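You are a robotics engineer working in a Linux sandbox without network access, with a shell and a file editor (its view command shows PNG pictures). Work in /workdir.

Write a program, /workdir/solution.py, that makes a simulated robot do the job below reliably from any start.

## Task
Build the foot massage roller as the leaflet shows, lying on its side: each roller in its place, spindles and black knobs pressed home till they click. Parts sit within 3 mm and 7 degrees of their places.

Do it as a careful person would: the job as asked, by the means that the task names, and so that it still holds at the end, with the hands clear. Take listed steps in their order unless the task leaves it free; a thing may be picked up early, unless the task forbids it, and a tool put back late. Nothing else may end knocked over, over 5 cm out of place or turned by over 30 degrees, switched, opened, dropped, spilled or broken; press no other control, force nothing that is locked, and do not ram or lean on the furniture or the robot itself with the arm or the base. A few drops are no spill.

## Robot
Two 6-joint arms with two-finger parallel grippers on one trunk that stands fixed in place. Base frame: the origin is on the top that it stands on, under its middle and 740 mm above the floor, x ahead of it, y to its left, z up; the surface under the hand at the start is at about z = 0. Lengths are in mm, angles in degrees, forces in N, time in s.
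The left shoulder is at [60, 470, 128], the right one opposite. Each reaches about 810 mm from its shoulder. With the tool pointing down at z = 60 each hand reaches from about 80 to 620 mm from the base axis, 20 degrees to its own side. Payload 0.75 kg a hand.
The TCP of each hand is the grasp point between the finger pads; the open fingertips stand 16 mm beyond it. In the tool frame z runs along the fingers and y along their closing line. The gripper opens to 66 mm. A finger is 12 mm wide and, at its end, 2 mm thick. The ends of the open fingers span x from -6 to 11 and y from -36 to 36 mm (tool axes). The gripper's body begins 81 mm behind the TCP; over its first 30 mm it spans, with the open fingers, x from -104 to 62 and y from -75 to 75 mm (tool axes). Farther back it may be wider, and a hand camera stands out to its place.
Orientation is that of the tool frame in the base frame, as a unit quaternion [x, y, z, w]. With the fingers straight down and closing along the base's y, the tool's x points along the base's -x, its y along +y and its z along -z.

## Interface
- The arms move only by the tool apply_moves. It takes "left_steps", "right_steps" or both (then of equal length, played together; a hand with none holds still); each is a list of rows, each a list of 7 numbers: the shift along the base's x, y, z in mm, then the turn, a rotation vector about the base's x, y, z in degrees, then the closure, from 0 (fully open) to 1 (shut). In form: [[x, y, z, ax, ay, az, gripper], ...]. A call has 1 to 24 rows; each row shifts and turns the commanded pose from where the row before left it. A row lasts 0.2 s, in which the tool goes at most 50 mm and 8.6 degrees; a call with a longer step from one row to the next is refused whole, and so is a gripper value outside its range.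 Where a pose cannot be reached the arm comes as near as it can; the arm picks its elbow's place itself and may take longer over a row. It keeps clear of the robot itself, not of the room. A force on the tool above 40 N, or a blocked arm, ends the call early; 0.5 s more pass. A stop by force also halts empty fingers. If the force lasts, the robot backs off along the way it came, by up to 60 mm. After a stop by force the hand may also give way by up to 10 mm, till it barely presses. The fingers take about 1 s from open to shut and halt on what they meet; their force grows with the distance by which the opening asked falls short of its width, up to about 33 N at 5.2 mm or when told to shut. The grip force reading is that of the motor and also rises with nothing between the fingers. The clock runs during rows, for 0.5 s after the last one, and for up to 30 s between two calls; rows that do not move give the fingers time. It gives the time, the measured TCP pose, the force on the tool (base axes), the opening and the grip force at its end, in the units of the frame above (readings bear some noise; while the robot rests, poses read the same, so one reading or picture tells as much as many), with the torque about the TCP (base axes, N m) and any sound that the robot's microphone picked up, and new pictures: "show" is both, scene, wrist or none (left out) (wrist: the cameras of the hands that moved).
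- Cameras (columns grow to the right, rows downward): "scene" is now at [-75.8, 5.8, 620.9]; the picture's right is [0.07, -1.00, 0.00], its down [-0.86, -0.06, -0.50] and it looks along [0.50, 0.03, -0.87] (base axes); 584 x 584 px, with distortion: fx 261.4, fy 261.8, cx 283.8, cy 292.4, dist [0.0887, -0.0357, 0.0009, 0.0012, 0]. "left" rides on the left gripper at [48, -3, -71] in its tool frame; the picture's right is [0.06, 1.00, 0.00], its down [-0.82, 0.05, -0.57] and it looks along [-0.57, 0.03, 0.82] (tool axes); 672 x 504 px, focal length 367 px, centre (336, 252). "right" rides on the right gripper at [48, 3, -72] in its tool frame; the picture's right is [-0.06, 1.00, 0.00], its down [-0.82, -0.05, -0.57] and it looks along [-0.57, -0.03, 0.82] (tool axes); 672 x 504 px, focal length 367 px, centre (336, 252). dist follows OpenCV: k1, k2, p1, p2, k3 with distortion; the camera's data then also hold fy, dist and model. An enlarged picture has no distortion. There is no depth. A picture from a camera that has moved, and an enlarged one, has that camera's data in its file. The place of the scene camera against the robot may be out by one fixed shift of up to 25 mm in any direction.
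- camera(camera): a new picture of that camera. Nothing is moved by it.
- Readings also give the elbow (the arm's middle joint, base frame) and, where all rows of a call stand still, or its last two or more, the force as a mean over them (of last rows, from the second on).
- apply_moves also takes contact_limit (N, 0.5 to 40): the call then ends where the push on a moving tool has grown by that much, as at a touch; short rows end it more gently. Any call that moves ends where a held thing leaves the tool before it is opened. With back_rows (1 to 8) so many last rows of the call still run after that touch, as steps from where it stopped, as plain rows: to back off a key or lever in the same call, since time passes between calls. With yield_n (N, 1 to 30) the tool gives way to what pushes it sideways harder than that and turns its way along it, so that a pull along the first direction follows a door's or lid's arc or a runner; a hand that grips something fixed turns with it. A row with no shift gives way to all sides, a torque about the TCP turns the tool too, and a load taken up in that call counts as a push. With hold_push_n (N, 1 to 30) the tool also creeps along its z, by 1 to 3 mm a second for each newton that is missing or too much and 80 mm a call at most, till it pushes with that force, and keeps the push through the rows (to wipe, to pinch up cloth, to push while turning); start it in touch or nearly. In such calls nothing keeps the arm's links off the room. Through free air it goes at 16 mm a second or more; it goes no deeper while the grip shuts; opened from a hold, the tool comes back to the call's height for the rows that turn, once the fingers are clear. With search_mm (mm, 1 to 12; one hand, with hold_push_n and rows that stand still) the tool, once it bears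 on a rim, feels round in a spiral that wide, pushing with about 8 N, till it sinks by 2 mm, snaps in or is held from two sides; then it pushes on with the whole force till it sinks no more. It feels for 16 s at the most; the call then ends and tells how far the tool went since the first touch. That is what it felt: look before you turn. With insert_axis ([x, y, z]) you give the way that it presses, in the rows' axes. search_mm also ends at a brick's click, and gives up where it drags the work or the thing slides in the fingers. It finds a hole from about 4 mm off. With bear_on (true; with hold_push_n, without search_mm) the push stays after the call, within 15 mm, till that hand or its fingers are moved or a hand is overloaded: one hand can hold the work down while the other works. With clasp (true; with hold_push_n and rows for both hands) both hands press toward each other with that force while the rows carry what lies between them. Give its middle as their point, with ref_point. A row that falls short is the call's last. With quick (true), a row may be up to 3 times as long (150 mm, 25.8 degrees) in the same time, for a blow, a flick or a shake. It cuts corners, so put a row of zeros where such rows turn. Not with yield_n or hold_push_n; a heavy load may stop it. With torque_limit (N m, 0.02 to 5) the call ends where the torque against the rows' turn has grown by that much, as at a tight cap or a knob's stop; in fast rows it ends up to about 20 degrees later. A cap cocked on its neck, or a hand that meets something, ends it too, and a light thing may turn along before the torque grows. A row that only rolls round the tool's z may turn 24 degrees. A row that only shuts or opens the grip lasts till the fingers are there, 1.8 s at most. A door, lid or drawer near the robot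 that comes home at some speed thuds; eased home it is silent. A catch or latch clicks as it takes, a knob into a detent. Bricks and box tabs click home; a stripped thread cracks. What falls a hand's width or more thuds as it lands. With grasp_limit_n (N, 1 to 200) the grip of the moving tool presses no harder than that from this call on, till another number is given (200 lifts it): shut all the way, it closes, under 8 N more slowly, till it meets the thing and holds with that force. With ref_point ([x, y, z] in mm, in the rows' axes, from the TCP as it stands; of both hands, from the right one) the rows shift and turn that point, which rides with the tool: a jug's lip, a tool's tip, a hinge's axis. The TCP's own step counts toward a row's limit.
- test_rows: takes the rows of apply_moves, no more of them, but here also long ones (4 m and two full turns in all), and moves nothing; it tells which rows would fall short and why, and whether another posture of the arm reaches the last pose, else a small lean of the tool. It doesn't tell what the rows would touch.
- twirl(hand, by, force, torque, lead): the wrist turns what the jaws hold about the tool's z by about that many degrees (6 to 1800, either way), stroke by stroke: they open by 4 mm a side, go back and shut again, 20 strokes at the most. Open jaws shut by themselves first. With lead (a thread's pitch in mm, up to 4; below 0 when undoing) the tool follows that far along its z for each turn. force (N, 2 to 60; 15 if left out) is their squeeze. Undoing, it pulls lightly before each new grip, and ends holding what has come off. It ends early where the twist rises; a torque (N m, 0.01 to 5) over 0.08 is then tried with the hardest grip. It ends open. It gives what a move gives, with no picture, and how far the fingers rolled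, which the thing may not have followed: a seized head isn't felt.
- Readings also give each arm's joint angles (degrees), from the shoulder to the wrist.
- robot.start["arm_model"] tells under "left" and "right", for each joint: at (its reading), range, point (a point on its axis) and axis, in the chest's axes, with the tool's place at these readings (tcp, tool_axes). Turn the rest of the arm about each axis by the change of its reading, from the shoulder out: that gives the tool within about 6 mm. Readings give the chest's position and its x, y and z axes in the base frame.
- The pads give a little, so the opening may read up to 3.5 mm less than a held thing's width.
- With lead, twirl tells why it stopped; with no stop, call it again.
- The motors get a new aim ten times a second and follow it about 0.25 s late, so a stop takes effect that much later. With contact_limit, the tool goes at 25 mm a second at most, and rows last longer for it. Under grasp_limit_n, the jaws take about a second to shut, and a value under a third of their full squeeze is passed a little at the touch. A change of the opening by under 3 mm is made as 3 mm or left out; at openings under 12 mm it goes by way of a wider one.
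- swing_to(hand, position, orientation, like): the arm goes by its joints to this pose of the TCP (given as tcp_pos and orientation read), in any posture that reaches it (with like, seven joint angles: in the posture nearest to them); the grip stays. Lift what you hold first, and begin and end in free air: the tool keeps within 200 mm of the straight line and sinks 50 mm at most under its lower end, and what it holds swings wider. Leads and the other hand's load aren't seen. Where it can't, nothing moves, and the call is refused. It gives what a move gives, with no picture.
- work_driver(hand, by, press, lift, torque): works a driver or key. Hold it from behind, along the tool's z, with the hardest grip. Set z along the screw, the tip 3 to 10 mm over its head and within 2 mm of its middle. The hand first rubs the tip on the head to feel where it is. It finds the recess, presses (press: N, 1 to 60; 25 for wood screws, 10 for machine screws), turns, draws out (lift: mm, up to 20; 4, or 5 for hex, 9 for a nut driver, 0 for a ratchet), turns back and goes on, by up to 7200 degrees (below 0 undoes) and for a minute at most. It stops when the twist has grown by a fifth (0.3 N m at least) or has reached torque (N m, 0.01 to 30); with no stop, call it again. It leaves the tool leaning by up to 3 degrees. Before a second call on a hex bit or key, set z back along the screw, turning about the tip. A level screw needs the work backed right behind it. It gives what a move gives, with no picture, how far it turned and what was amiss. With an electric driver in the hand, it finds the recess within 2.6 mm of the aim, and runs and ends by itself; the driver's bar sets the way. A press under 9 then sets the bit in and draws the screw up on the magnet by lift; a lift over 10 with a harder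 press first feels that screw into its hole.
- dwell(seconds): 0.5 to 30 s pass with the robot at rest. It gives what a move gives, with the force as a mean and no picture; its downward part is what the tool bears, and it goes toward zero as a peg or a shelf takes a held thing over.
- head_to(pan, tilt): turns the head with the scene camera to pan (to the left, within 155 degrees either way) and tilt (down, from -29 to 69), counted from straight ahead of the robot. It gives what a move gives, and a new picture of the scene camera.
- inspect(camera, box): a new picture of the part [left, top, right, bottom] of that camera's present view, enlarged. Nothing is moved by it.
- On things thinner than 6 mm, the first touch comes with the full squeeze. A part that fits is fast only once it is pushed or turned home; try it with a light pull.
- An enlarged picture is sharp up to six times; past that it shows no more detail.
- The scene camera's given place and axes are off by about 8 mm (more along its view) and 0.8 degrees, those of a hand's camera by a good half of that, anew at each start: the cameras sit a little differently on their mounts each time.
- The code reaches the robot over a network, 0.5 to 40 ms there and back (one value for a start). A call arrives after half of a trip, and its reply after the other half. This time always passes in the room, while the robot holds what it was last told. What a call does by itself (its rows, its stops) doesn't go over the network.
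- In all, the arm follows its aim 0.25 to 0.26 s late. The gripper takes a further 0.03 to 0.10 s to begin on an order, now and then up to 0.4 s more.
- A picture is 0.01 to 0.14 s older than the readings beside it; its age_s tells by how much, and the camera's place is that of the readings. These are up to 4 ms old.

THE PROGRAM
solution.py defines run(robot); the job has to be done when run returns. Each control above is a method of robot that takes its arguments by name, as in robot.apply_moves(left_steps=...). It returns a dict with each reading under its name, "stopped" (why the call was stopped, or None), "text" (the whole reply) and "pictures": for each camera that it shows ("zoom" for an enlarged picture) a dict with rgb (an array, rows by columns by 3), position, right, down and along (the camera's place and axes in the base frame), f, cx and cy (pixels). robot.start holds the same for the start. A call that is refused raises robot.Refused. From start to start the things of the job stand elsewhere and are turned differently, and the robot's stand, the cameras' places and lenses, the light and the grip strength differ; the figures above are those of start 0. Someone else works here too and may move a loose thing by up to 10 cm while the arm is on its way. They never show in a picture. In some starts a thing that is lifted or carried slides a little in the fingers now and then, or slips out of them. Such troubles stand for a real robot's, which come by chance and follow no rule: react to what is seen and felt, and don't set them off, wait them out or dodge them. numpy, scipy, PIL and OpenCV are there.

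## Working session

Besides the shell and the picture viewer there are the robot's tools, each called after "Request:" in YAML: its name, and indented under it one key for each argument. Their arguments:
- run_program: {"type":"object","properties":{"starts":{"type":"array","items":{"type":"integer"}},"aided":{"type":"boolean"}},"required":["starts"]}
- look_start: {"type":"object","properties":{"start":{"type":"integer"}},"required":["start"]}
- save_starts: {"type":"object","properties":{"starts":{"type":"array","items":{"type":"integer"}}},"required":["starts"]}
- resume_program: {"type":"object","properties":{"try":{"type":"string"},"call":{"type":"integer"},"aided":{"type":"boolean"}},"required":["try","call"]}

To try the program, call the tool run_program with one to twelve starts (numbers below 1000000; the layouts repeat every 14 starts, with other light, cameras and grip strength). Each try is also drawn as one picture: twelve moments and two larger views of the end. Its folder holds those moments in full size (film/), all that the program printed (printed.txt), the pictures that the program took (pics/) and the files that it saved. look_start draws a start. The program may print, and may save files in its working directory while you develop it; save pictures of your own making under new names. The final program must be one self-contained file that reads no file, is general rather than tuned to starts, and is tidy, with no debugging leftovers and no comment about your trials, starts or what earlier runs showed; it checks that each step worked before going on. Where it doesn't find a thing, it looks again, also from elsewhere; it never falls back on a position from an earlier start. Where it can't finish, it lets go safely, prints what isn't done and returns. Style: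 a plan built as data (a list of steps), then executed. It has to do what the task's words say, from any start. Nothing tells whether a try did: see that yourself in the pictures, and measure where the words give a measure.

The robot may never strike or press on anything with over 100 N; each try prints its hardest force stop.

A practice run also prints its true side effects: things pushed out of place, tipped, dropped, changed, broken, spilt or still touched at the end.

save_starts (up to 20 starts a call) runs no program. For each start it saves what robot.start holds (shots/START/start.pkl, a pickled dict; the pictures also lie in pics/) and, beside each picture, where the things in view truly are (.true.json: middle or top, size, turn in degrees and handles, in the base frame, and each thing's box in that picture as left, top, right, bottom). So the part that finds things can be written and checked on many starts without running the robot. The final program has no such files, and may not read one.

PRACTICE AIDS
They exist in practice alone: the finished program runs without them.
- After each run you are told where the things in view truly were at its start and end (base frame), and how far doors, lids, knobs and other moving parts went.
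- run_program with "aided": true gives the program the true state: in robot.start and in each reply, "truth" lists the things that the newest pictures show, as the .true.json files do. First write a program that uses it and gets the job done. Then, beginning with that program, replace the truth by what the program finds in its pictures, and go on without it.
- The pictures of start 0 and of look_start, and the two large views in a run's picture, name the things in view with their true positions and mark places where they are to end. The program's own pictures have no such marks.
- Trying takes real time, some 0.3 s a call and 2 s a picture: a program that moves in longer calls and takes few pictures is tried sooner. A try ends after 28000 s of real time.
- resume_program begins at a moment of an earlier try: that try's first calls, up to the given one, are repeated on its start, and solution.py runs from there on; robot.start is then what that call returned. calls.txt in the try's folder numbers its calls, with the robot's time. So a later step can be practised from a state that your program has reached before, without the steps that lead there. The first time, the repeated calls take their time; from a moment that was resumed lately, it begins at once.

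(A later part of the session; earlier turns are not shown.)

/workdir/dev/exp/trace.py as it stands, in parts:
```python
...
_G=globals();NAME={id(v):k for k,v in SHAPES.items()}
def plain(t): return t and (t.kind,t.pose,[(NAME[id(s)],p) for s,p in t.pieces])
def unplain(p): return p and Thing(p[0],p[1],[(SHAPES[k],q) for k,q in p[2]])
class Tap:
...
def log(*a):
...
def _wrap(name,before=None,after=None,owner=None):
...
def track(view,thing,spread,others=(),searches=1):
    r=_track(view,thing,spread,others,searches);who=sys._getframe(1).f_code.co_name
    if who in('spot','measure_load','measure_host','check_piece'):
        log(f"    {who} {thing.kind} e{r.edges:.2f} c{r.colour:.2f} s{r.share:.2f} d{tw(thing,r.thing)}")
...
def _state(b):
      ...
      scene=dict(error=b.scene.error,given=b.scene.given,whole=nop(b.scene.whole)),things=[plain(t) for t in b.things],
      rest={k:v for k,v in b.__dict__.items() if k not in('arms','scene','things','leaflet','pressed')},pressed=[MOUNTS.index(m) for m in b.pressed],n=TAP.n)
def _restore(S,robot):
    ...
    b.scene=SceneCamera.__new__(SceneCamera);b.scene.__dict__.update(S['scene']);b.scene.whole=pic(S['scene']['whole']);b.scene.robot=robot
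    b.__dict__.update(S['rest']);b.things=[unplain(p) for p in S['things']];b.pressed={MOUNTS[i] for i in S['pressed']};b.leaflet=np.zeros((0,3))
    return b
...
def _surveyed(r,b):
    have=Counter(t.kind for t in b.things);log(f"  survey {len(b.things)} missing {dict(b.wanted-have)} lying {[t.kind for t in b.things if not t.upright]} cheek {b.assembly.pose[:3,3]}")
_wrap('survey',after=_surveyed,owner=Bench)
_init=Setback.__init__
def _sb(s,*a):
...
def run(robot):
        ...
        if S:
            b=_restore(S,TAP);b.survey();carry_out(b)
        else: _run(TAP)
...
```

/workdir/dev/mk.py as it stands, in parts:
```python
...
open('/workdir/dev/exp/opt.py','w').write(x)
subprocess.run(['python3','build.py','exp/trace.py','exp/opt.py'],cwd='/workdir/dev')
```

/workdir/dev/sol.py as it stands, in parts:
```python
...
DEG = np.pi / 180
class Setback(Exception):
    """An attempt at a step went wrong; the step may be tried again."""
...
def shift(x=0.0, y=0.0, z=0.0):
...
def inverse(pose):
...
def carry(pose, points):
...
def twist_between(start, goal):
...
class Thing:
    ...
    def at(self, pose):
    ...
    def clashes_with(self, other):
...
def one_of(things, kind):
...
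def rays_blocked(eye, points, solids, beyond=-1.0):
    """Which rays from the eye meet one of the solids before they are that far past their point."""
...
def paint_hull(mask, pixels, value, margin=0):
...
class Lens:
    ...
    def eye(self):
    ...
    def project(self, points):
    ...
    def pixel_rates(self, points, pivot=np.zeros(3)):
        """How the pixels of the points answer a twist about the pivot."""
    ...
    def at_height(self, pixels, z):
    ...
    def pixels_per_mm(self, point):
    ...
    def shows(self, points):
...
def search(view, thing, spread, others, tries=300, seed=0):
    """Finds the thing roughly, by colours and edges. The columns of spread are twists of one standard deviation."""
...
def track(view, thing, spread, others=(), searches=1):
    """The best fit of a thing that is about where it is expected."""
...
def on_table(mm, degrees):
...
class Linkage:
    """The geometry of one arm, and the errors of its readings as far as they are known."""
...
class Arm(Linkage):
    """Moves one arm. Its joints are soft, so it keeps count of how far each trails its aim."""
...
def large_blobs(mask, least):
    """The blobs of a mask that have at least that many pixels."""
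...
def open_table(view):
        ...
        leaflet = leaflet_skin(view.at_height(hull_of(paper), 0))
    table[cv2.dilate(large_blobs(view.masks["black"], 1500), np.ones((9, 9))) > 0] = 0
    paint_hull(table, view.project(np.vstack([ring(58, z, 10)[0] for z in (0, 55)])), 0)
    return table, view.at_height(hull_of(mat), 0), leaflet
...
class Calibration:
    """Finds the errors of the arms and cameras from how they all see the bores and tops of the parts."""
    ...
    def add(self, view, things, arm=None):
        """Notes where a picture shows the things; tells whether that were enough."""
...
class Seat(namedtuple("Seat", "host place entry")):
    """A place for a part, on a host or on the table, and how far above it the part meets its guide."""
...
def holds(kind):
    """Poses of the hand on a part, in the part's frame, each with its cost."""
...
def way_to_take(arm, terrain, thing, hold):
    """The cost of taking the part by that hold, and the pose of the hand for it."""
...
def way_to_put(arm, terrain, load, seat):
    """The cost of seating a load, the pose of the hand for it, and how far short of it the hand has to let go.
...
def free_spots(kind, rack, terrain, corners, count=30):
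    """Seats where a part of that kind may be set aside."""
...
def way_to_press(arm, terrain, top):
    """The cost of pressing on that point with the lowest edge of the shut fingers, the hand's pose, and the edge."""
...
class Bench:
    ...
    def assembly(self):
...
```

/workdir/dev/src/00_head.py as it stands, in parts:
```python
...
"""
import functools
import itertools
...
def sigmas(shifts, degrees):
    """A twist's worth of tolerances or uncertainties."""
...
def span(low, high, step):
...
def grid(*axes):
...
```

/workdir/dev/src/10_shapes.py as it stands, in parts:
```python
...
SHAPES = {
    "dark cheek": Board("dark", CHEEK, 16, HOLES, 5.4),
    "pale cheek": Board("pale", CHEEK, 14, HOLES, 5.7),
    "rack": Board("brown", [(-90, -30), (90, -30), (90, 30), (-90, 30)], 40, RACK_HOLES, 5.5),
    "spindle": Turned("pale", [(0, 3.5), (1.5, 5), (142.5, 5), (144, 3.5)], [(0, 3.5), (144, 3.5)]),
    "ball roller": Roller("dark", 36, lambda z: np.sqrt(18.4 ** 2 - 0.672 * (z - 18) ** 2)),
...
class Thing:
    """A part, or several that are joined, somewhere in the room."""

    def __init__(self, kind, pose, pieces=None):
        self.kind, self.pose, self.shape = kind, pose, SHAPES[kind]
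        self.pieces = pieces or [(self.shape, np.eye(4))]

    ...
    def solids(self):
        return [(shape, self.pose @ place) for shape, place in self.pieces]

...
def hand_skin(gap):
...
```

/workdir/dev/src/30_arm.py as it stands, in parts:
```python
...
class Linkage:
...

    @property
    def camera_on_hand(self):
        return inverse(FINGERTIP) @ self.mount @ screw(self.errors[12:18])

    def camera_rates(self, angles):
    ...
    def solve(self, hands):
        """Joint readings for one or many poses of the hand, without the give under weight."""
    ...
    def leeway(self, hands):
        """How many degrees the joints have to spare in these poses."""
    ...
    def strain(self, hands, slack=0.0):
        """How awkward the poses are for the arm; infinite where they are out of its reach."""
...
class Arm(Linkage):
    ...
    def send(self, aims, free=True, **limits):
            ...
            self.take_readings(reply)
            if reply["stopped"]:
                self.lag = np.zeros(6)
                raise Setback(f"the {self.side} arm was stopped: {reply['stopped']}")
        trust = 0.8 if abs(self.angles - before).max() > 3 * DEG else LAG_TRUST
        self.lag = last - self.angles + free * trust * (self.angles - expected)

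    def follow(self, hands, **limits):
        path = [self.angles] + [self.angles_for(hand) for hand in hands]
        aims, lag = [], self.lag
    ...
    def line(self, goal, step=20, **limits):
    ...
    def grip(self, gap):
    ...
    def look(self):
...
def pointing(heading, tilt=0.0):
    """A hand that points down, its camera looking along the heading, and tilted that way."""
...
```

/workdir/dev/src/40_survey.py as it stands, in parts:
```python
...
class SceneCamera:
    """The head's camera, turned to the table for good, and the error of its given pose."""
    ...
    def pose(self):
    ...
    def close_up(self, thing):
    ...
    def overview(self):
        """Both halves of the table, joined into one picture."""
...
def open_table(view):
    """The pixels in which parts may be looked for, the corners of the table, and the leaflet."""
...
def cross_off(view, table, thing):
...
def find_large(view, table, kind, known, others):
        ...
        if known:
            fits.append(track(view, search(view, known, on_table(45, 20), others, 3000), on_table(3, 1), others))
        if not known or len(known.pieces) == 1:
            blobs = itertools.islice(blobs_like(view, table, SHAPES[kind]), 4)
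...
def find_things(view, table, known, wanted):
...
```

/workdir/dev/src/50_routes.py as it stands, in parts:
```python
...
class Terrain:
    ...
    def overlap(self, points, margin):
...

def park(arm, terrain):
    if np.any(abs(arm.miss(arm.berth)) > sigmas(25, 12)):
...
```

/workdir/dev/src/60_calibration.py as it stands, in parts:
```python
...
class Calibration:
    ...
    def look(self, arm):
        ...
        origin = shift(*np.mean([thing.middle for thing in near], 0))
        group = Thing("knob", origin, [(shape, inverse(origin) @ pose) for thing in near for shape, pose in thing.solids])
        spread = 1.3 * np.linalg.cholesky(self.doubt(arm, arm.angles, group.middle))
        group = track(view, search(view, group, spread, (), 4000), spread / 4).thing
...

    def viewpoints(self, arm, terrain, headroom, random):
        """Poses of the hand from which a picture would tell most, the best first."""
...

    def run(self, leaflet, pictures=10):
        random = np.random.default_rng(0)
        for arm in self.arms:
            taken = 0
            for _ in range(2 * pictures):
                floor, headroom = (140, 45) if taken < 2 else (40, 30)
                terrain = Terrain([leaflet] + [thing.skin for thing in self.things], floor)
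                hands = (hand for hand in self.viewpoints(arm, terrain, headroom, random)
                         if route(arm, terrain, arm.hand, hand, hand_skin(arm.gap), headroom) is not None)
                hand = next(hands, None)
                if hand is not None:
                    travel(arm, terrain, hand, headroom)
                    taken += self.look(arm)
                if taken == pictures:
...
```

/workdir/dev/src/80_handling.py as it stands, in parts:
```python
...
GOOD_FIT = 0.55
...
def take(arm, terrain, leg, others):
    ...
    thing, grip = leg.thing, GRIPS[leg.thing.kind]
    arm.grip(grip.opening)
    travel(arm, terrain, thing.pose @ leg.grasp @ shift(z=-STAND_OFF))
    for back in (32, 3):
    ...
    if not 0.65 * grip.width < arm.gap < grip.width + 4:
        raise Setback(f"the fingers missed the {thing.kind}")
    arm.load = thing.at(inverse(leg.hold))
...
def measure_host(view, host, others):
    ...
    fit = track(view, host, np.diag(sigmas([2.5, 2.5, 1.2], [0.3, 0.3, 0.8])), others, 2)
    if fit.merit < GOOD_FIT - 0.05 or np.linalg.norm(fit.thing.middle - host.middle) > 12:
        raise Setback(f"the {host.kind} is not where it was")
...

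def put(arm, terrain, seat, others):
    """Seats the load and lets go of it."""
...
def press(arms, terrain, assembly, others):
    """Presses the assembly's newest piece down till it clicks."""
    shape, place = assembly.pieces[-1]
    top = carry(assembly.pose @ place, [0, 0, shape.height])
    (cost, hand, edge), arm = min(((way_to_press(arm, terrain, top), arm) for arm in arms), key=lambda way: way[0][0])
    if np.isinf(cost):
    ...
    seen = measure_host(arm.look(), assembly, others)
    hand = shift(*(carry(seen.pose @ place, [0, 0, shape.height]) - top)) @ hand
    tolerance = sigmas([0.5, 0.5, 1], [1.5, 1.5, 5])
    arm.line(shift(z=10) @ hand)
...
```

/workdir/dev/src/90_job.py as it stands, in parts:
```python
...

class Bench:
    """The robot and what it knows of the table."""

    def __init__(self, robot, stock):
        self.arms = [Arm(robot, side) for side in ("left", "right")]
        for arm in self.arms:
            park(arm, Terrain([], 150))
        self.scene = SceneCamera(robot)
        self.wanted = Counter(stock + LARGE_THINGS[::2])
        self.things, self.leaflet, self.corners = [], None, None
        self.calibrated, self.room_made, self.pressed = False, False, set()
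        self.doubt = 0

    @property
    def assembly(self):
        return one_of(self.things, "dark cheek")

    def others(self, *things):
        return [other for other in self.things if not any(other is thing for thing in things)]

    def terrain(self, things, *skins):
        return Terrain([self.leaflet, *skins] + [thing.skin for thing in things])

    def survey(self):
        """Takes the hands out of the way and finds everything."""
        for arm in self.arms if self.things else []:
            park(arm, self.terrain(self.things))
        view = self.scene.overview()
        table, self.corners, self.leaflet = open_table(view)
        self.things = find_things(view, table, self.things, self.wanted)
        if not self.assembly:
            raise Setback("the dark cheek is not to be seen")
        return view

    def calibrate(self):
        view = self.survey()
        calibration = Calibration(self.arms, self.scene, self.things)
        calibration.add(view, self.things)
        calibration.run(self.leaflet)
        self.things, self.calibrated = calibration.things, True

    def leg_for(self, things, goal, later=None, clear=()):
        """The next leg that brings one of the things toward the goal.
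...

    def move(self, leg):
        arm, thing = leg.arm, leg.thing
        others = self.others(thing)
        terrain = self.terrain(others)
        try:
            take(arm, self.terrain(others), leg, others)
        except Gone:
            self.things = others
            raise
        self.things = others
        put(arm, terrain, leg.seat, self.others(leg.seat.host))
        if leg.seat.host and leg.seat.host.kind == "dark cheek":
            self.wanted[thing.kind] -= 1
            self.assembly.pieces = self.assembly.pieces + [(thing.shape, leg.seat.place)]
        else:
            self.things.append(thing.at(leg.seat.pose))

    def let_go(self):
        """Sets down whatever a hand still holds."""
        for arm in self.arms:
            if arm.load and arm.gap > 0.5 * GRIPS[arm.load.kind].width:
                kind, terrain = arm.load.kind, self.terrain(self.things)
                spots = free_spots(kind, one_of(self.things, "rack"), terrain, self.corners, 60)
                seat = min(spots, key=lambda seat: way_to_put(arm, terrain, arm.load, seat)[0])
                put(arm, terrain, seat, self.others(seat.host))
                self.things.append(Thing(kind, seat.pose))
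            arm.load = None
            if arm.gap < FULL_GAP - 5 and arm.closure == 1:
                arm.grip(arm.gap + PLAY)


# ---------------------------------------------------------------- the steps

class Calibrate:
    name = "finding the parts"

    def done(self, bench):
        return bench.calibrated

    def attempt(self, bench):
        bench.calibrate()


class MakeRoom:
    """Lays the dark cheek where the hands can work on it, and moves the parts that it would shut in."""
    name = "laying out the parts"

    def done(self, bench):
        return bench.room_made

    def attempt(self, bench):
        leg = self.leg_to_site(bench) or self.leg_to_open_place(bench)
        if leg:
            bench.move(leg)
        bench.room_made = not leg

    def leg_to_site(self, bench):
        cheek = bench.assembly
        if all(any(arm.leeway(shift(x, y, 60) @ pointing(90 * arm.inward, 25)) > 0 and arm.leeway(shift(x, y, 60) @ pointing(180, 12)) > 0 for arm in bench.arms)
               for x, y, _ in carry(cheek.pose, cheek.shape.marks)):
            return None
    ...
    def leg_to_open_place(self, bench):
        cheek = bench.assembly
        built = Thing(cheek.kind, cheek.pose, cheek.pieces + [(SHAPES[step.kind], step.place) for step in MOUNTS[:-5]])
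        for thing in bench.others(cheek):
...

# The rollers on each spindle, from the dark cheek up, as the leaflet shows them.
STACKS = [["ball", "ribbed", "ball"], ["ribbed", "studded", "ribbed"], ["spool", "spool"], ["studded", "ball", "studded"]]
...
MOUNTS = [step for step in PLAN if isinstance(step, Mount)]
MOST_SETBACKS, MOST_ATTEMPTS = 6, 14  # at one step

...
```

View /workdir/dev/m1.png

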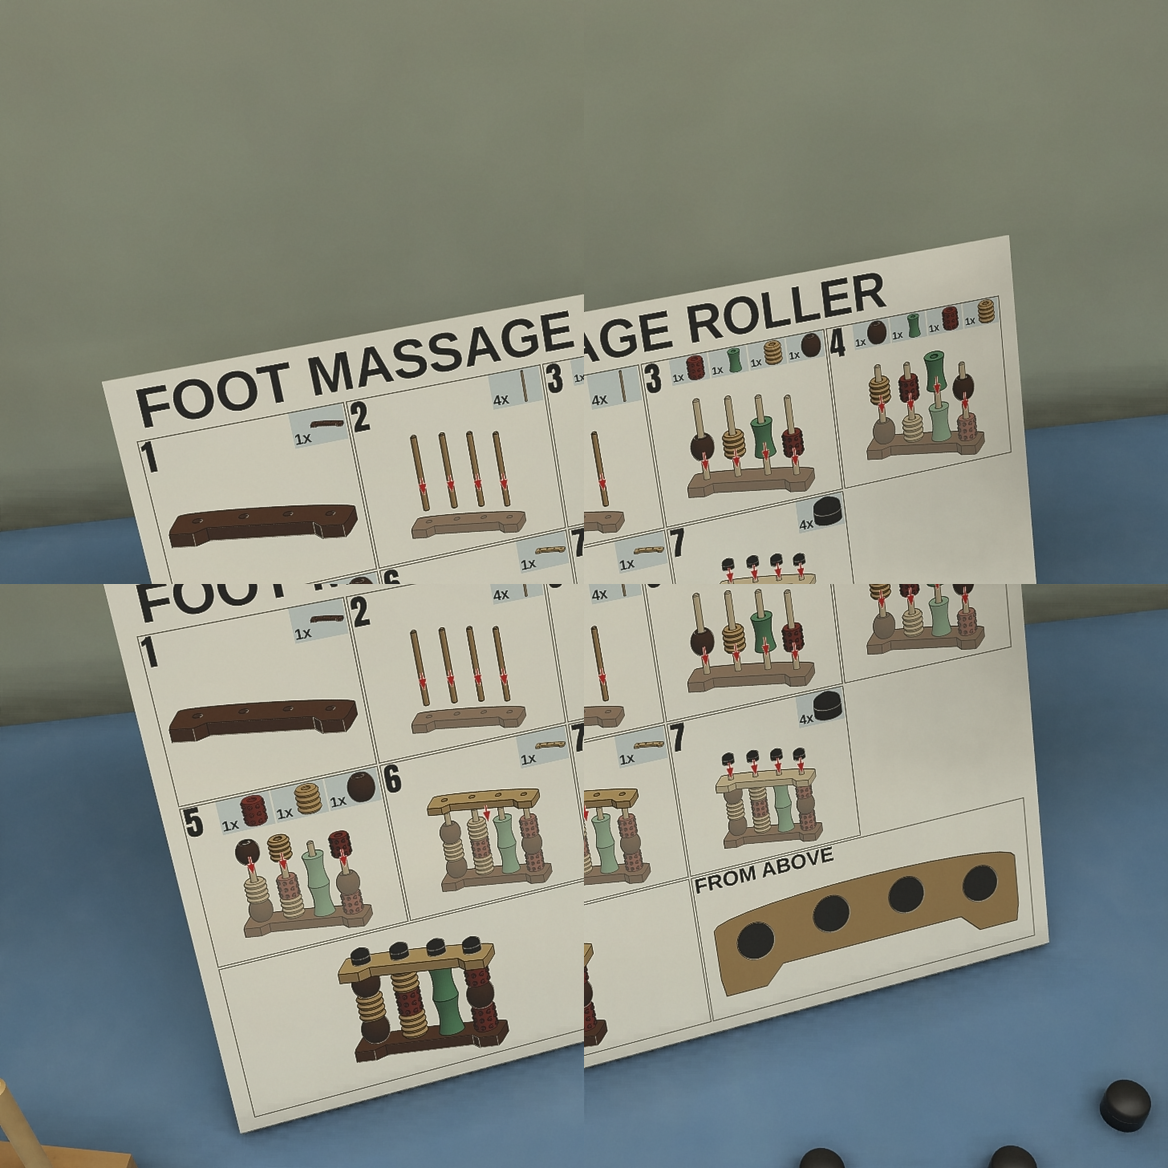

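```bash
cd /workdir/dev; cp -r src src_bak1; cat > e1.py <<'EOF'
from sub import *
# pieces by kind
sub('10_shapes.py','''    """A part, or several that are joined, somewhere in the room."""''','''    """A part somewhere in the room; pieces lists the kinds and places of all that is joined in it."""''')
sub('10_shapes.py','pieces or [(self.shape, np.eye(4))]','pieces or [(kind, np.eye(4))]')
sub('10_shapes.py','return [(shape, self.pose @ place) for shape, place in self.pieces]','return [(SHAPES[kind], self.pose @ place) for kind, place in self.pieces]')
sub('10_shapes.py','''    @property
    def middle(self):
        return carry(self.pose, self.shape.middle)
''','''    def with_pieces(self, pieces):
        return Thing(self.kind, self.pose, self.pieces[:1] + pieces)

    @property
    def middle(self):
        return carry(self.pose, self.shape.middle)
''')
sub('60_calibration.py','''        group = Thing("knob", origin, [(shape, inverse(origin) @ pose) for thing in near for shape, pose in thing.solids])
''','''        group = Thing("knob", origin, [(thing.kind, inverse(origin) @ thing.pose) for thing in near])
''')
# vantage points
between('60_calibration.py','    def viewpoints(','    def run(','''    def gain(self, arm, lens, hand):
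        """How much a picture from that pose of the hand would tell."""
        points = np.vstack([carry(thing.pose, thing.shape.marks)[self.marks_in_sight(lens, thing)] for thing in self.things])
        if len(points) < 6:
            return -np.inf
        rates = lens.pixel_rates(points, points.mean(0)).reshape(-1, 6)
        return np.linalg.slogdet(np.eye(6) + rates.T @ rates @ self.doubt(arm, arm.solve(hand), points.mean(0)))[1]

''')
between('60_calibration.py','    def run(','            park(arm, terrain)','''    def run(self, leaflet, pictures=10):
        random = np.random.default_rng(0)
        targets = [thing.middle for thing in self.things + self.things[:1] * len(self.things)]
        for arm in self.arms:
            taken = 0
            for _ in range(2 * pictures):
                floor, headroom = (140, 45) if taken < 2 else (40, 30)
                terrain = Terrain([leaflet] + [thing.skin for thing in self.things], floor)
                if go_to_look(arm, terrain, random.choice(targets, 400), self.gain, random, headroom):
                    taken += self.look(arm)
                if taken == pictures:
                    break
''')
open('src/50_routes.py','a').write('''
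def go_to_look(arm, terrain, targets, gain, random, headroom=30):
    """Takes the hand's camera to where it gains most, of poses that look at the targets; tells whether it went."""
    lens, skin, options = arm.lens(), hand_skin(arm.gap), []
    for target in targets:
        bearing = np.arctan2(*(target - arm.shoulder)[1::-1]) / DEG
        hand = pointing(bearing + random.uniform(-130, 130), random.uniform(-15, 45))
        hand = shift(*(target - hand[:3, :3] @ [-0.3, 0, 1] * random.uniform(70, 260))) @ hand
        if arm.leeway(hand) > 3 and not rise_needed(arm, terrain, hand, skin, headroom):
            lens.pose = hand @ arm.camera_on_hand
            options.append((gain(arm, lens, hand) - 0.3 * arm.strain(hand), hand))
    for merit, hand in sorted(options, key=lambda option: -option[0]):
        if np.isfinite(merit) and route(arm, terrain, arm.hand, hand, skin, headroom) is not None:
            travel(arm, terrain, hand, headroom)
            return True
    return False

''')
# lost loads
sub('30_arm.py','''            if reply["stopped"]:
                self.lag = np.zeros(6)
                raise Setback(f"the {self.side} arm was stopped: {reply['stopped']}")
''','''            if reply["stopped"]:
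                self.lag = np.zeros(6)
            if self.load and self.gap < 4:
                kind, self.load = self.load.kind, None
                raise Setback(f"the {kind} slipped out of the fingers")
            if reply["stopped"]:
                raise Setback(f"the {self.side} arm was stopped: {reply['stopped']}")
''')
sub('80_handling.py','''        raise Setback(f"the fingers missed the {thing.kind}")''','''        arm.grip(grip.opening)
        raise Setback(f"the fingers missed the {thing.kind}")''')
sub('80_handling.py','''    shape, place = assembly.pieces[-1]
    top = carry(assembly.pose @ place, [0, 0, shape.height])
''','''    shape, pose = assembly.solids[-1]
    top = carry(pose, [0, 0, shape.height])
''')
sub('80_handling.py','''    hand = shift(*(carry(seen.pose @ place, [0, 0, shape.height]) - top)) @ hand
''','''    hand = shift(*(carry(seen.pose @ inverse(assembly.pose), top) - top)) @ hand
''')
sub('80_handling.py','''def put(arm, terrain, seat, others):''','''def set_down(arm, terrain):
    """Lowers the load onto whatever is below it, and lets go."""
    clearance = -terrain.overlap(carry(arm.hand, moving_skin(arm.gap, arm.load)), 4)
    arm.line(shift(z=-max(clearance - 2, 0)) @ arm.hand, 8)
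    release(arm)


def put(arm, terrain, seat, others):''')
sub('80_handling.py','fit.merit < GOOD_FIT - 0.05','fit.merit < 0.42')
EOF
python3 e1.py; grep -n "pieces" src/*.py | grep -v 90_job
```

```text
src/10_shapes.py:119:    """A part somewhere in the room; pieces lists the kinds and places of all that is joined in it."""
src/10_shapes.py:121:    def __init__(self, kind, pose, pieces=None):
src/10_shapes.py:123:        self.pieces = pieces or [(kind, np.eye(4))]
src/10_shapes.py:126:        return Thing(self.kind, pose, self.pieces)
src/10_shapes.py:128:    def with_pieces(self, pieces):
src/10_shapes.py:129:        return Thing(self.kind, self.pose, self.pieces[:1] + pieces)
src/10_shapes.py:141:        return [(SHAPES[kind], self.pose @ place) for kind, place in self.pieces]
src/30_arm.py:147:            pieces = int(max(np.linalg.norm(size[:3]), np.linalg.norm(size[3:]))) + 1
src/30_arm.py:148:            poses = [self.chain(angles)[0] for angles in np.linspace(last, aim, pieces + 1)]
src/40_survey.py:148:        if not known or len(known.pieces) == 1:
```

```bash
cd /workdir/dev; cat > e2.py <<'EOF'
from sub import *
sub('00_head.py','import functools','import contextlib\nimport functools')
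sub('80_handling.py','''    arm.line(shift(z=-max(clearance - 2, 0)) @ arm.hand, 8)
    release(arm)
''','''    with contextlib.suppress(Setback):
        arm.line(shift(z=-max(clearance - 2, 0)) @ arm.hand, 8, contact_limit=TOUCH)
    if arm.load:
        release(arm)
''')
sub('40_survey.py','''            fits.append(track(view, search(view, known, on_table(45, 20), others, 3000), on_table(3, 1), others))
''','''            guesses = [search(view, known, on_table(45, 20), others, 3000, seed) for seed in range(3)]
            fits += [track(view, guess, on_table(3, 1), others) for guess in guesses]
''')
open('src/50_routes.py','a').write('''
def look_around(arms, terrain, things, kind, first_eye):
    """Looks for a part with the hands' cameras, above all where that eye could not see."""
    random, solids = np.random.default_rng(), [solid for thing in things for solid in thing.solids]
    places = grid(span(-60, 600, 20), span(-600, 600, 20), [12])
    unseen = 1 + 15.0 * rays_blocked(first_eye, places, solids)

    def in_sight(lens):
        seen = lens.shows(places) & (np.linalg.norm(places - lens.eye, axis=1) < 480)
        seen[seen] = ~rays_blocked(lens.eye, places[seen], solids)
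        return seen

    for arm in arms:
        found = []
        for _ in range(5):
            targets = random.choice(places, 150, p=unseen / unseen.sum())
            if not found and go_to_look(arm, terrain, targets, lambda _, lens, __: unseen @ in_sight(lens) / 20, random):
                view = arm.look()
                unseen[in_sight(view)] *= 0.2
                table = np.zeros_like(view.hidden)
                paint_hull(table, view.project(places[in_sight(view) | (unseen == unseen.min())]), 1, 15)
                for thing in things:
                    cross_off(view, table, thing)
                found = find_things(view, table & ~view.hidden, [], Counter([kind]))
        park(arm, terrain)
        if found:
            return found
    return []

''')
between('90_job.py','class Bench:','    def leg_for(','''class Bench:
    """The robot and what it knows of the table."""

    def __init__(self, robot, stock):
        self.arms = [Arm(robot, side) for side in ("left", "right")]
        self.scene = SceneCamera(robot)
        self.stock = Counter(stock + ["dark cheek", "rack"])
        self.things, self.leaflet, self.corners = [], np.zeros((0, 3)), None
        self.calibrated = self.room_made = False
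        self.latest = None  # the pieces with the one that was last brought, whether or not it got there
        self.doubt = 0

    @property
    def assembly(self):
        return one_of(self.things, "dark cheek")

    @property
    def pieces(self):
        return self.assembly.pieces[1:] if self.assembly else []

    @pieces.setter
    def pieces(self, pieces):
        self.things = [self.assembly.with_pieces(pieces)] + self.others(self.assembly)

    @property
    def wanted(self):
        """How many things of each kind have to be on the table."""
        return self.stock - Counter([kind for kind, _ in self.pieces] + [arm.load.kind for arm in self.arms if arm.load])

    def others(self, *things):
        return [other for other in self.things if not any(other is thing for thing in things)]

    def terrain(self, things, *skins, floor=0):
        return Terrain([self.leaflet, *skins] + [thing.skin for thing in things], floor if self.calibrated else 150)

    def survey(self):
        """Takes the hands out of the way and finds everything."""
        for arm in self.arms:
            park(arm, self.terrain(self.things))
        view = self.scene.overview()
        table, self.corners, self.leaflet = open_table(view)
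        for _ in range(2):
            things = find_things(view, table.copy(), self.things, self.wanted)
            if self.pieces and not one_of(things, "dark cheek"):
                raise Setback("the dark cheek is not to be seen")
            self.things = things
            if not self.review():
                break

    def review(self):
        """Looks closely at the place of the latest piece, and tells whether the picture sets the record right."""
        if not self.latest or not self.assembly or any(arm.load for arm in self.arms):
            return False
        *earlier, (kind, place) = self.latest
        piece, believed = Thing(kind, self.assembly.pose @ place), len(self.pieces) > len(earlier)
        fit = track(self.scene.close_up(piece), piece, np.diag(sigmas(1.5, 0.3)), [self.assembly.with_pieces(earlier)], 2)
        if fit.share < 0.4 or (fit.merit > 0.25 if believed else fit.merit < 0.65):
            return False
        self.pieces = earlier if believed else self.latest
        return True

    def find(self, kind):
        """The loose things of a kind. Where one is missing, the hands' cameras look for it."""
        if sum(thing.kind == kind for thing in self.things) < self.wanted[kind]:
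            found = look_around(self.arms, self.terrain(self.things, floor=55), self.things, kind, self.scene.pose[:3, 3])
            self.things = self.things + [new for new in found if not any(new.clashes_with(old) for old in self.things)]
        things = [thing for thing in self.things if thing.kind == kind]
        if not things:
            raise Setback(f"no {kind} is to be seen")
        return things

    def calibrate(self):
        cheek, = self.find("dark cheek")
        calibration = Calibration(self.arms, self.scene, [cheek] + self.others(cheek))
        calibration.add(self.scene.overview(), calibration.things)
        calibration.run(self.leaflet)
        self.things, self.calibrated = calibration.things, True

''')
between('90_job.py','    def move(self, leg):','# ---------------------------------------------------------------- the steps','''    def move(self, leg):
        """Takes a part and seats it; if that fails, once more after a new look at the table."""
        arm, seat, others = leg.arm, leg.seat, self.others(leg.thing)
        take(arm, self.terrain(others), leg, others)
        self.things = others
        try:
            self.place(arm, seat)
        except Setback:
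            if not (arm.load and seat.host):
                raise
            self.survey()
            self.place(arm, seat._replace(host=self.find(seat.host.kind)[0]))

    def place(self, arm, seat):
        kind, joins = arm.load.kind, seat.host and seat.host is self.assembly
        if joins:
            self.latest = self.pieces + [(kind, seat.place)]
            for each in self.arms:
                each.clicks = 0
        put(arm, self.terrain(self.things), seat, self.others(seat.host))
        if joins:
            self.pieces = self.latest
        else:
            self.things = self.things + [Thing(kind, seat.pose)]

    def empty_hands(self):
        """Sets aside whatever a hand still holds."""
        for arm in filter(lambda arm: arm.load, self.arms):
            terrain = self.terrain(self.things)
            spots = free_spots(arm.load.kind, one_of(self.things, "rack"), terrain, self.corners)
            with contextlib.suppress(Setback):
                if spots:
                    self.place(arm, min(spots, key=lambda seat: way_to_put(arm, terrain, arm.load, seat)[0]))
            if arm.load:
                set_down(arm, terrain)
            self.survey()

    def withdraw(self):
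        """Leaves the hands empty and clear of the work."""
        for arm in self.arms:
            terrain = self.terrain(self.things)
            with contextlib.suppress(Setback):
                park(arm, terrain)
            if arm.load:
                with contextlib.suppress(Setback):
                    set_down(arm, terrain)
                    park(arm, terrain)


''')
sub('90_job.py','''        built = Thing(cheek.kind, cheek.pose, cheek.pieces + [(SHAPES[step.kind], step.place) for step in MOUNTS[:-5]])''','''        built = cheek.with_pieces([(step.kind, step.place) for step in MOUNTS[:-5]])''')
sub('90_job.py','''        leg = self.leg_to_site(bench) or''','''        bench.find("dark cheek")
        leg = self.leg_to_site(bench) or''')
between('90_job.py','''    def done(self, bench):
        return len(bench.assembly.pieces)''','# The rollers on each spindle','''    def done(self, bench):
        return len(bench.pieces) > MOUNTS.index(self)

    def attempt(self, bench):
        seat = Seat(bench.find("dark cheek")[0], self.place, self.entry)
        bench.move(bench.leg_for(bench.find(self.kind), seat))


class Press:
    """Presses the part that was just mounted down by its travel, unless it has clicked already."""

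    def __init__(self, mount, travel):
        self.mount, self.name, self.home = mount, f"pressing home {mount.name}", shift(z=-travel) @ mount.place

    def done(self, bench):
        return self.mount.done(bench) and np.allclose(bench.pieces[MOUNTS.index(self.mount)][1], self.home)

    def attempt(self, bench):
        if not any(arm.clicks for arm in bench.arms):
            press(bench.arms, bench.terrain(bench.things), bench.assembly, bench.others(bench.assembly))
        bench.pieces, bench.latest = bench.pieces[:-1] + [(self.mount.kind, self.home)], None


''')
between('90_job.py','MOST_SETBACKS, MOST_ATTEMPTS','','''MOST_SETBACKS, MOST_ATTEMPTS = 8, 16  # at one step


def carry_out(bench, refusal):
    """Looks at the table and goes on with the first step that is not done, till none is left or one will not work."""
    step, setbacks, attempts = PLAN[0], Counter(), Counter()
    while setbacks[step] < MOST_SETBACKS and attempts[step] < MOST_ATTEMPTS:
        try:
            bench.survey()
            bench.empty_hands()
            step = next((step for step in PLAN if not step.done(bench)), None)
            if step is None:
                return
            attempts[step] += 1
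            bench.doubt = setbacks[step]
            step.attempt(bench)
        except (Setback, refusal) as setback:
            print(f"{step.name}: {setback}")
            setbacks[step] += 1


def run(robot):
    bench = Bench(robot, [step.kind for step in MOUNTS])
    carry_out(bench, robot.Refused)
    bench.withdraw()
    left = [step.name for step in PLAN if not step.done(bench)]
    print("Not done: " + "; ".join(left) if left else "The foot massage roller is built.")
''')
EOF
python3 e2.py; python3 build.py
```

```text
1960 lines
```

```bash
cd /workdir/dev; cat > e3.py <<'EOF'
from sub import *
sub('50_routes.py','''                table = np.zeros_like(view.hidden)
                paint_hull(table, view.project(places[in_sight(view) | (unseen == unseen.min())]), 1, 15)
''','''                table = open_table(view)[0] & ~view.hidden
''')
sub('50_routes.py','find_things(view, table & ~view.hidden, [], Counter([kind]))','find_things(view, table, [], Counter([kind]))')
sub('40_survey.py','''    table[cv2.dilate(large_blobs(view.masks["black"], 1500), np.ones((9, 9))) > 0] = 0
''','''    scale = view.pixels_per_mm(view.at_height(view.centre[None], 0)[0])
    table[cv2.dilate(large_blobs(view.masks["black"], (48 * scale) ** 2), np.ones((9, 9))) > 0] = 0
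''')
sub('90_job.py','''        take(arm, self.terrain(others), leg, others)
        self.things = others
''','''        try:
            take(arm, self.terrain(others), leg, others)
        except Gone:
            self.things = others if self.doubt else self.things
            raise
        self.things = others
''')
s=open('exp/trace.py').read()
s=s.replace("[(NAME[id(s)],p) for s,p in t.pieces]","t.pieces").replace("[(SHAPES[k],q) for k,q in p[2]]","p[2]")
s=s.replace("'check_piece'","'review'").replace(",'pressed')},pressed=[MOUNTS.index(m) for m in b.pressed],n=",")},n=").replace("b.pressed={MOUNTS[i] for i in S['pressed']};","")
s=s.replace("b=_restore(S,TAP);b.survey();carry_out(b)","b=_restore(S,TAP);carry_out(b,robot.Refused);b.withdraw();print([s.name for s in PLAN if not s.done(b)])")
s=s.replace("cheek {b.assembly.pose[:3,3]}","cheek {b.assembly and b.assembly.pose[:3,3]} pieces {len(b.pieces)}")
s=s.replace("_init=Setback.__init__","""_wrap('look_around',after=lambda r,*a:log(f"  look_around {a[3]} {[(t.middle,t.upright) for t in r]}"))
_wrap('set_down',before=lambda arm,t:log('  SET_DOWN'))
_wrap('review',after=lambda r,b:r and log('  REVIEW changed',len(b.pieces)),owner=Bench)
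_init=Setback.__init__""")
open('exp/trace.py','w').write(s)
s=open('ana.py').read().replace("[(SHAPES[k],q) for k,q in p[2]]","p[2]");open('ana.py','w').write(s)
EOF
python3 e3.py; cat > t15.py <<'EOF'
from t12 import *
import sol
class FB(Bench):
    def __init__(s,n):
        st,s.things,s.leaflet,s.corners=load(n);s.arms=[Linkage(x,st) for x in('left','right')];s.calibrated=True;s.room_made=False;s.doubt=0;s.out=[];s.latest=None
        s.stock=Counter(t.kind for t in s.things)
        for a in s.arms: a.load=None;a.clicks=0
    def survey(s): pass
    def move(s,leg):
        th=leg.thing;terr=s.terrain(s.others(th));c1=way_to_take(leg.arm,terr,th,leg.hold)[0];c2,h,sl=way_to_put(leg.arm,terr,th.at(inverse(leg.hold)),leg.seat)
        sk=abs(twist_between(leg.hold,leg.grasp)[5]/DEG) if 'cheek' in th.kind else 0
        d=f"{th.kind[:4]}:{desc(leg)}"+(f"s{sk:.0f}" if sk>1 else '')+f"/{c1+c2:.0f}"+(f"v{sl:.0f}" if sl>45 else '')
        s.things=s.others(th)
        if leg.seat.host and leg.seat.host.kind=='dark cheek':
            s.pieces=s.pieces+[(th.kind,leg.seat.place)]
            if c1+c2>3 or sl>45 or 'pale' in d: s.out.append(d)
        else: s.things.append(th.at(leg.seat.pose));s.out.append(f"[{d} {th.middle[0]:.0f},{th.middle[1]:.0f}>{leg.seat.pose[0,3]:.0f},{leg.seat.pose[1,3]:.0f}]")
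def fp(arms,terrain,A,o):
    sh,pl=A.solids[-1];top=carry(pl,[0,0,sh.height]);c,h,e=min((way_to_press(a,terrain,top) for a in arms),key=lambda w:w[0])
    if c>1.5:B.out.append(f"press{np.arccos(-h[2,2])/DEG:.0f}/{c:.1f}")
sol.press=fp
if __name__=='__main__':
  for n in map(int,sys.argv[1:]):
    t0=time.time();B=FB(n);A=B.assembly;y=np.arctan2(A.pose[1,0],A.pose[0,0])/DEG;carry_out(B,KeyError);print(n,f"{time.time()-t0:.0f}s ({A.pose[0,3]:.0f},{A.pose[1,3]:.0f},{y:.0f})",len(B.pieces),' '.join(B.out),flush=True)
EOF
python3 mk.py setbacks=5; (OMP_NUM_THREADS=1 python3 t15.py 0 1 2 3 4 5 6 > o1.txt 2>&1 & OMP_NUM_THREADS=1 python3 t15.py 7 8 9 10 11 12 13 > o2.txt 2>&1; wait); cat o1.txt o2.txt
```

```text
1964 lines
0 34s (245,7,-96) 20 [pale:r30s10/6 134,3>318,-372] stud:r55/4 pale:r10/0
1 33s (237,-6,-96) 20 [pale:l48s15/11 101,16>241,380] stud:r48/3 pale:l10/1
2 32s (201,14,-83) 20 [pale:r40s20/9 110,42>366,-372] pale:r10/0
3 30s (238,11,-101) 20 [pale:r40s20/9 111,-9>373,-371] spoo:r48/4 pale:r10/0
4 82s (120,23,92) 20 [ribb:l10/0 191,-51>271,111] [dark:l30s20/10 120,23>215,-60] [pale:r0/1 288,-45>281,-357] [ribb:r10/0 148,-126>293,-172] pale:r0/0
5 26s (228,-5,-79) 20 [pale:r48s10/13 105,-75>344,-354] ribb:l10/2v45 ribb:l40/3 pale:r10/0
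6 18s (271,44,-93) 20 spoo:r48/5 pale:l10/2
7 31s (212,0,-81) 20 [pale:l40s20/10 104,18>303,371] spoo:r40/6v52 spoo:r40/3 pale:l10/0
knob 4: no way is found to move the part
knob 4: no way is found to move the part
knob 4: no way is found to move the part
knob 4: no way is found to move the part
knob 4: no way is found to move the part
knob 4: no way is found to move the part
knob 4: no way is found to move the part
knob 4: no way is found to move the part
8 44s (272,9,-86) 19 [pale:r40s15/7 124,44>368,-282] pale:r10/0
9 32s (231,16,-85) 20 [pale:r40s20/11 106,-20>358,-374] ribb:l10/2v45 spoo:r20/3 pale:r10/0
10 121s (216,141,-122) 20 [ribb:l0/0 216,292>309,111] [stud:l20/2 64,301>245,6] [ribb:l0/1 131,290>339,196] [pale:l30s20/9 92,150>174,276] spoo:r55/5 stud:l10/2v46 stud:l30/4 spoo:r40/4 pale:l0/1
11 51s (189,-20,-102) 20 [spoo:r48/3 17,-94>358,-18] [pale:l55s15/12 93,-24>303,371] ribb:l10/2v45 spoo:r30/4 stud:r48/3 pale:l20/1
12 32s (237,-40,-105) 20 [pale:r30s5/5 120,-10>218,-371] spin:l20/3 spoo:r48/4 spoo:r48/3 pale:r10/1
13 31s (143,-2,88) 20 [dark:l30s5/9 143,-2>305,60] spin:l61/5 stud:r40/3 pale:r40/3 knob:l30/3 knob:l40/3 knob:l48/4
```

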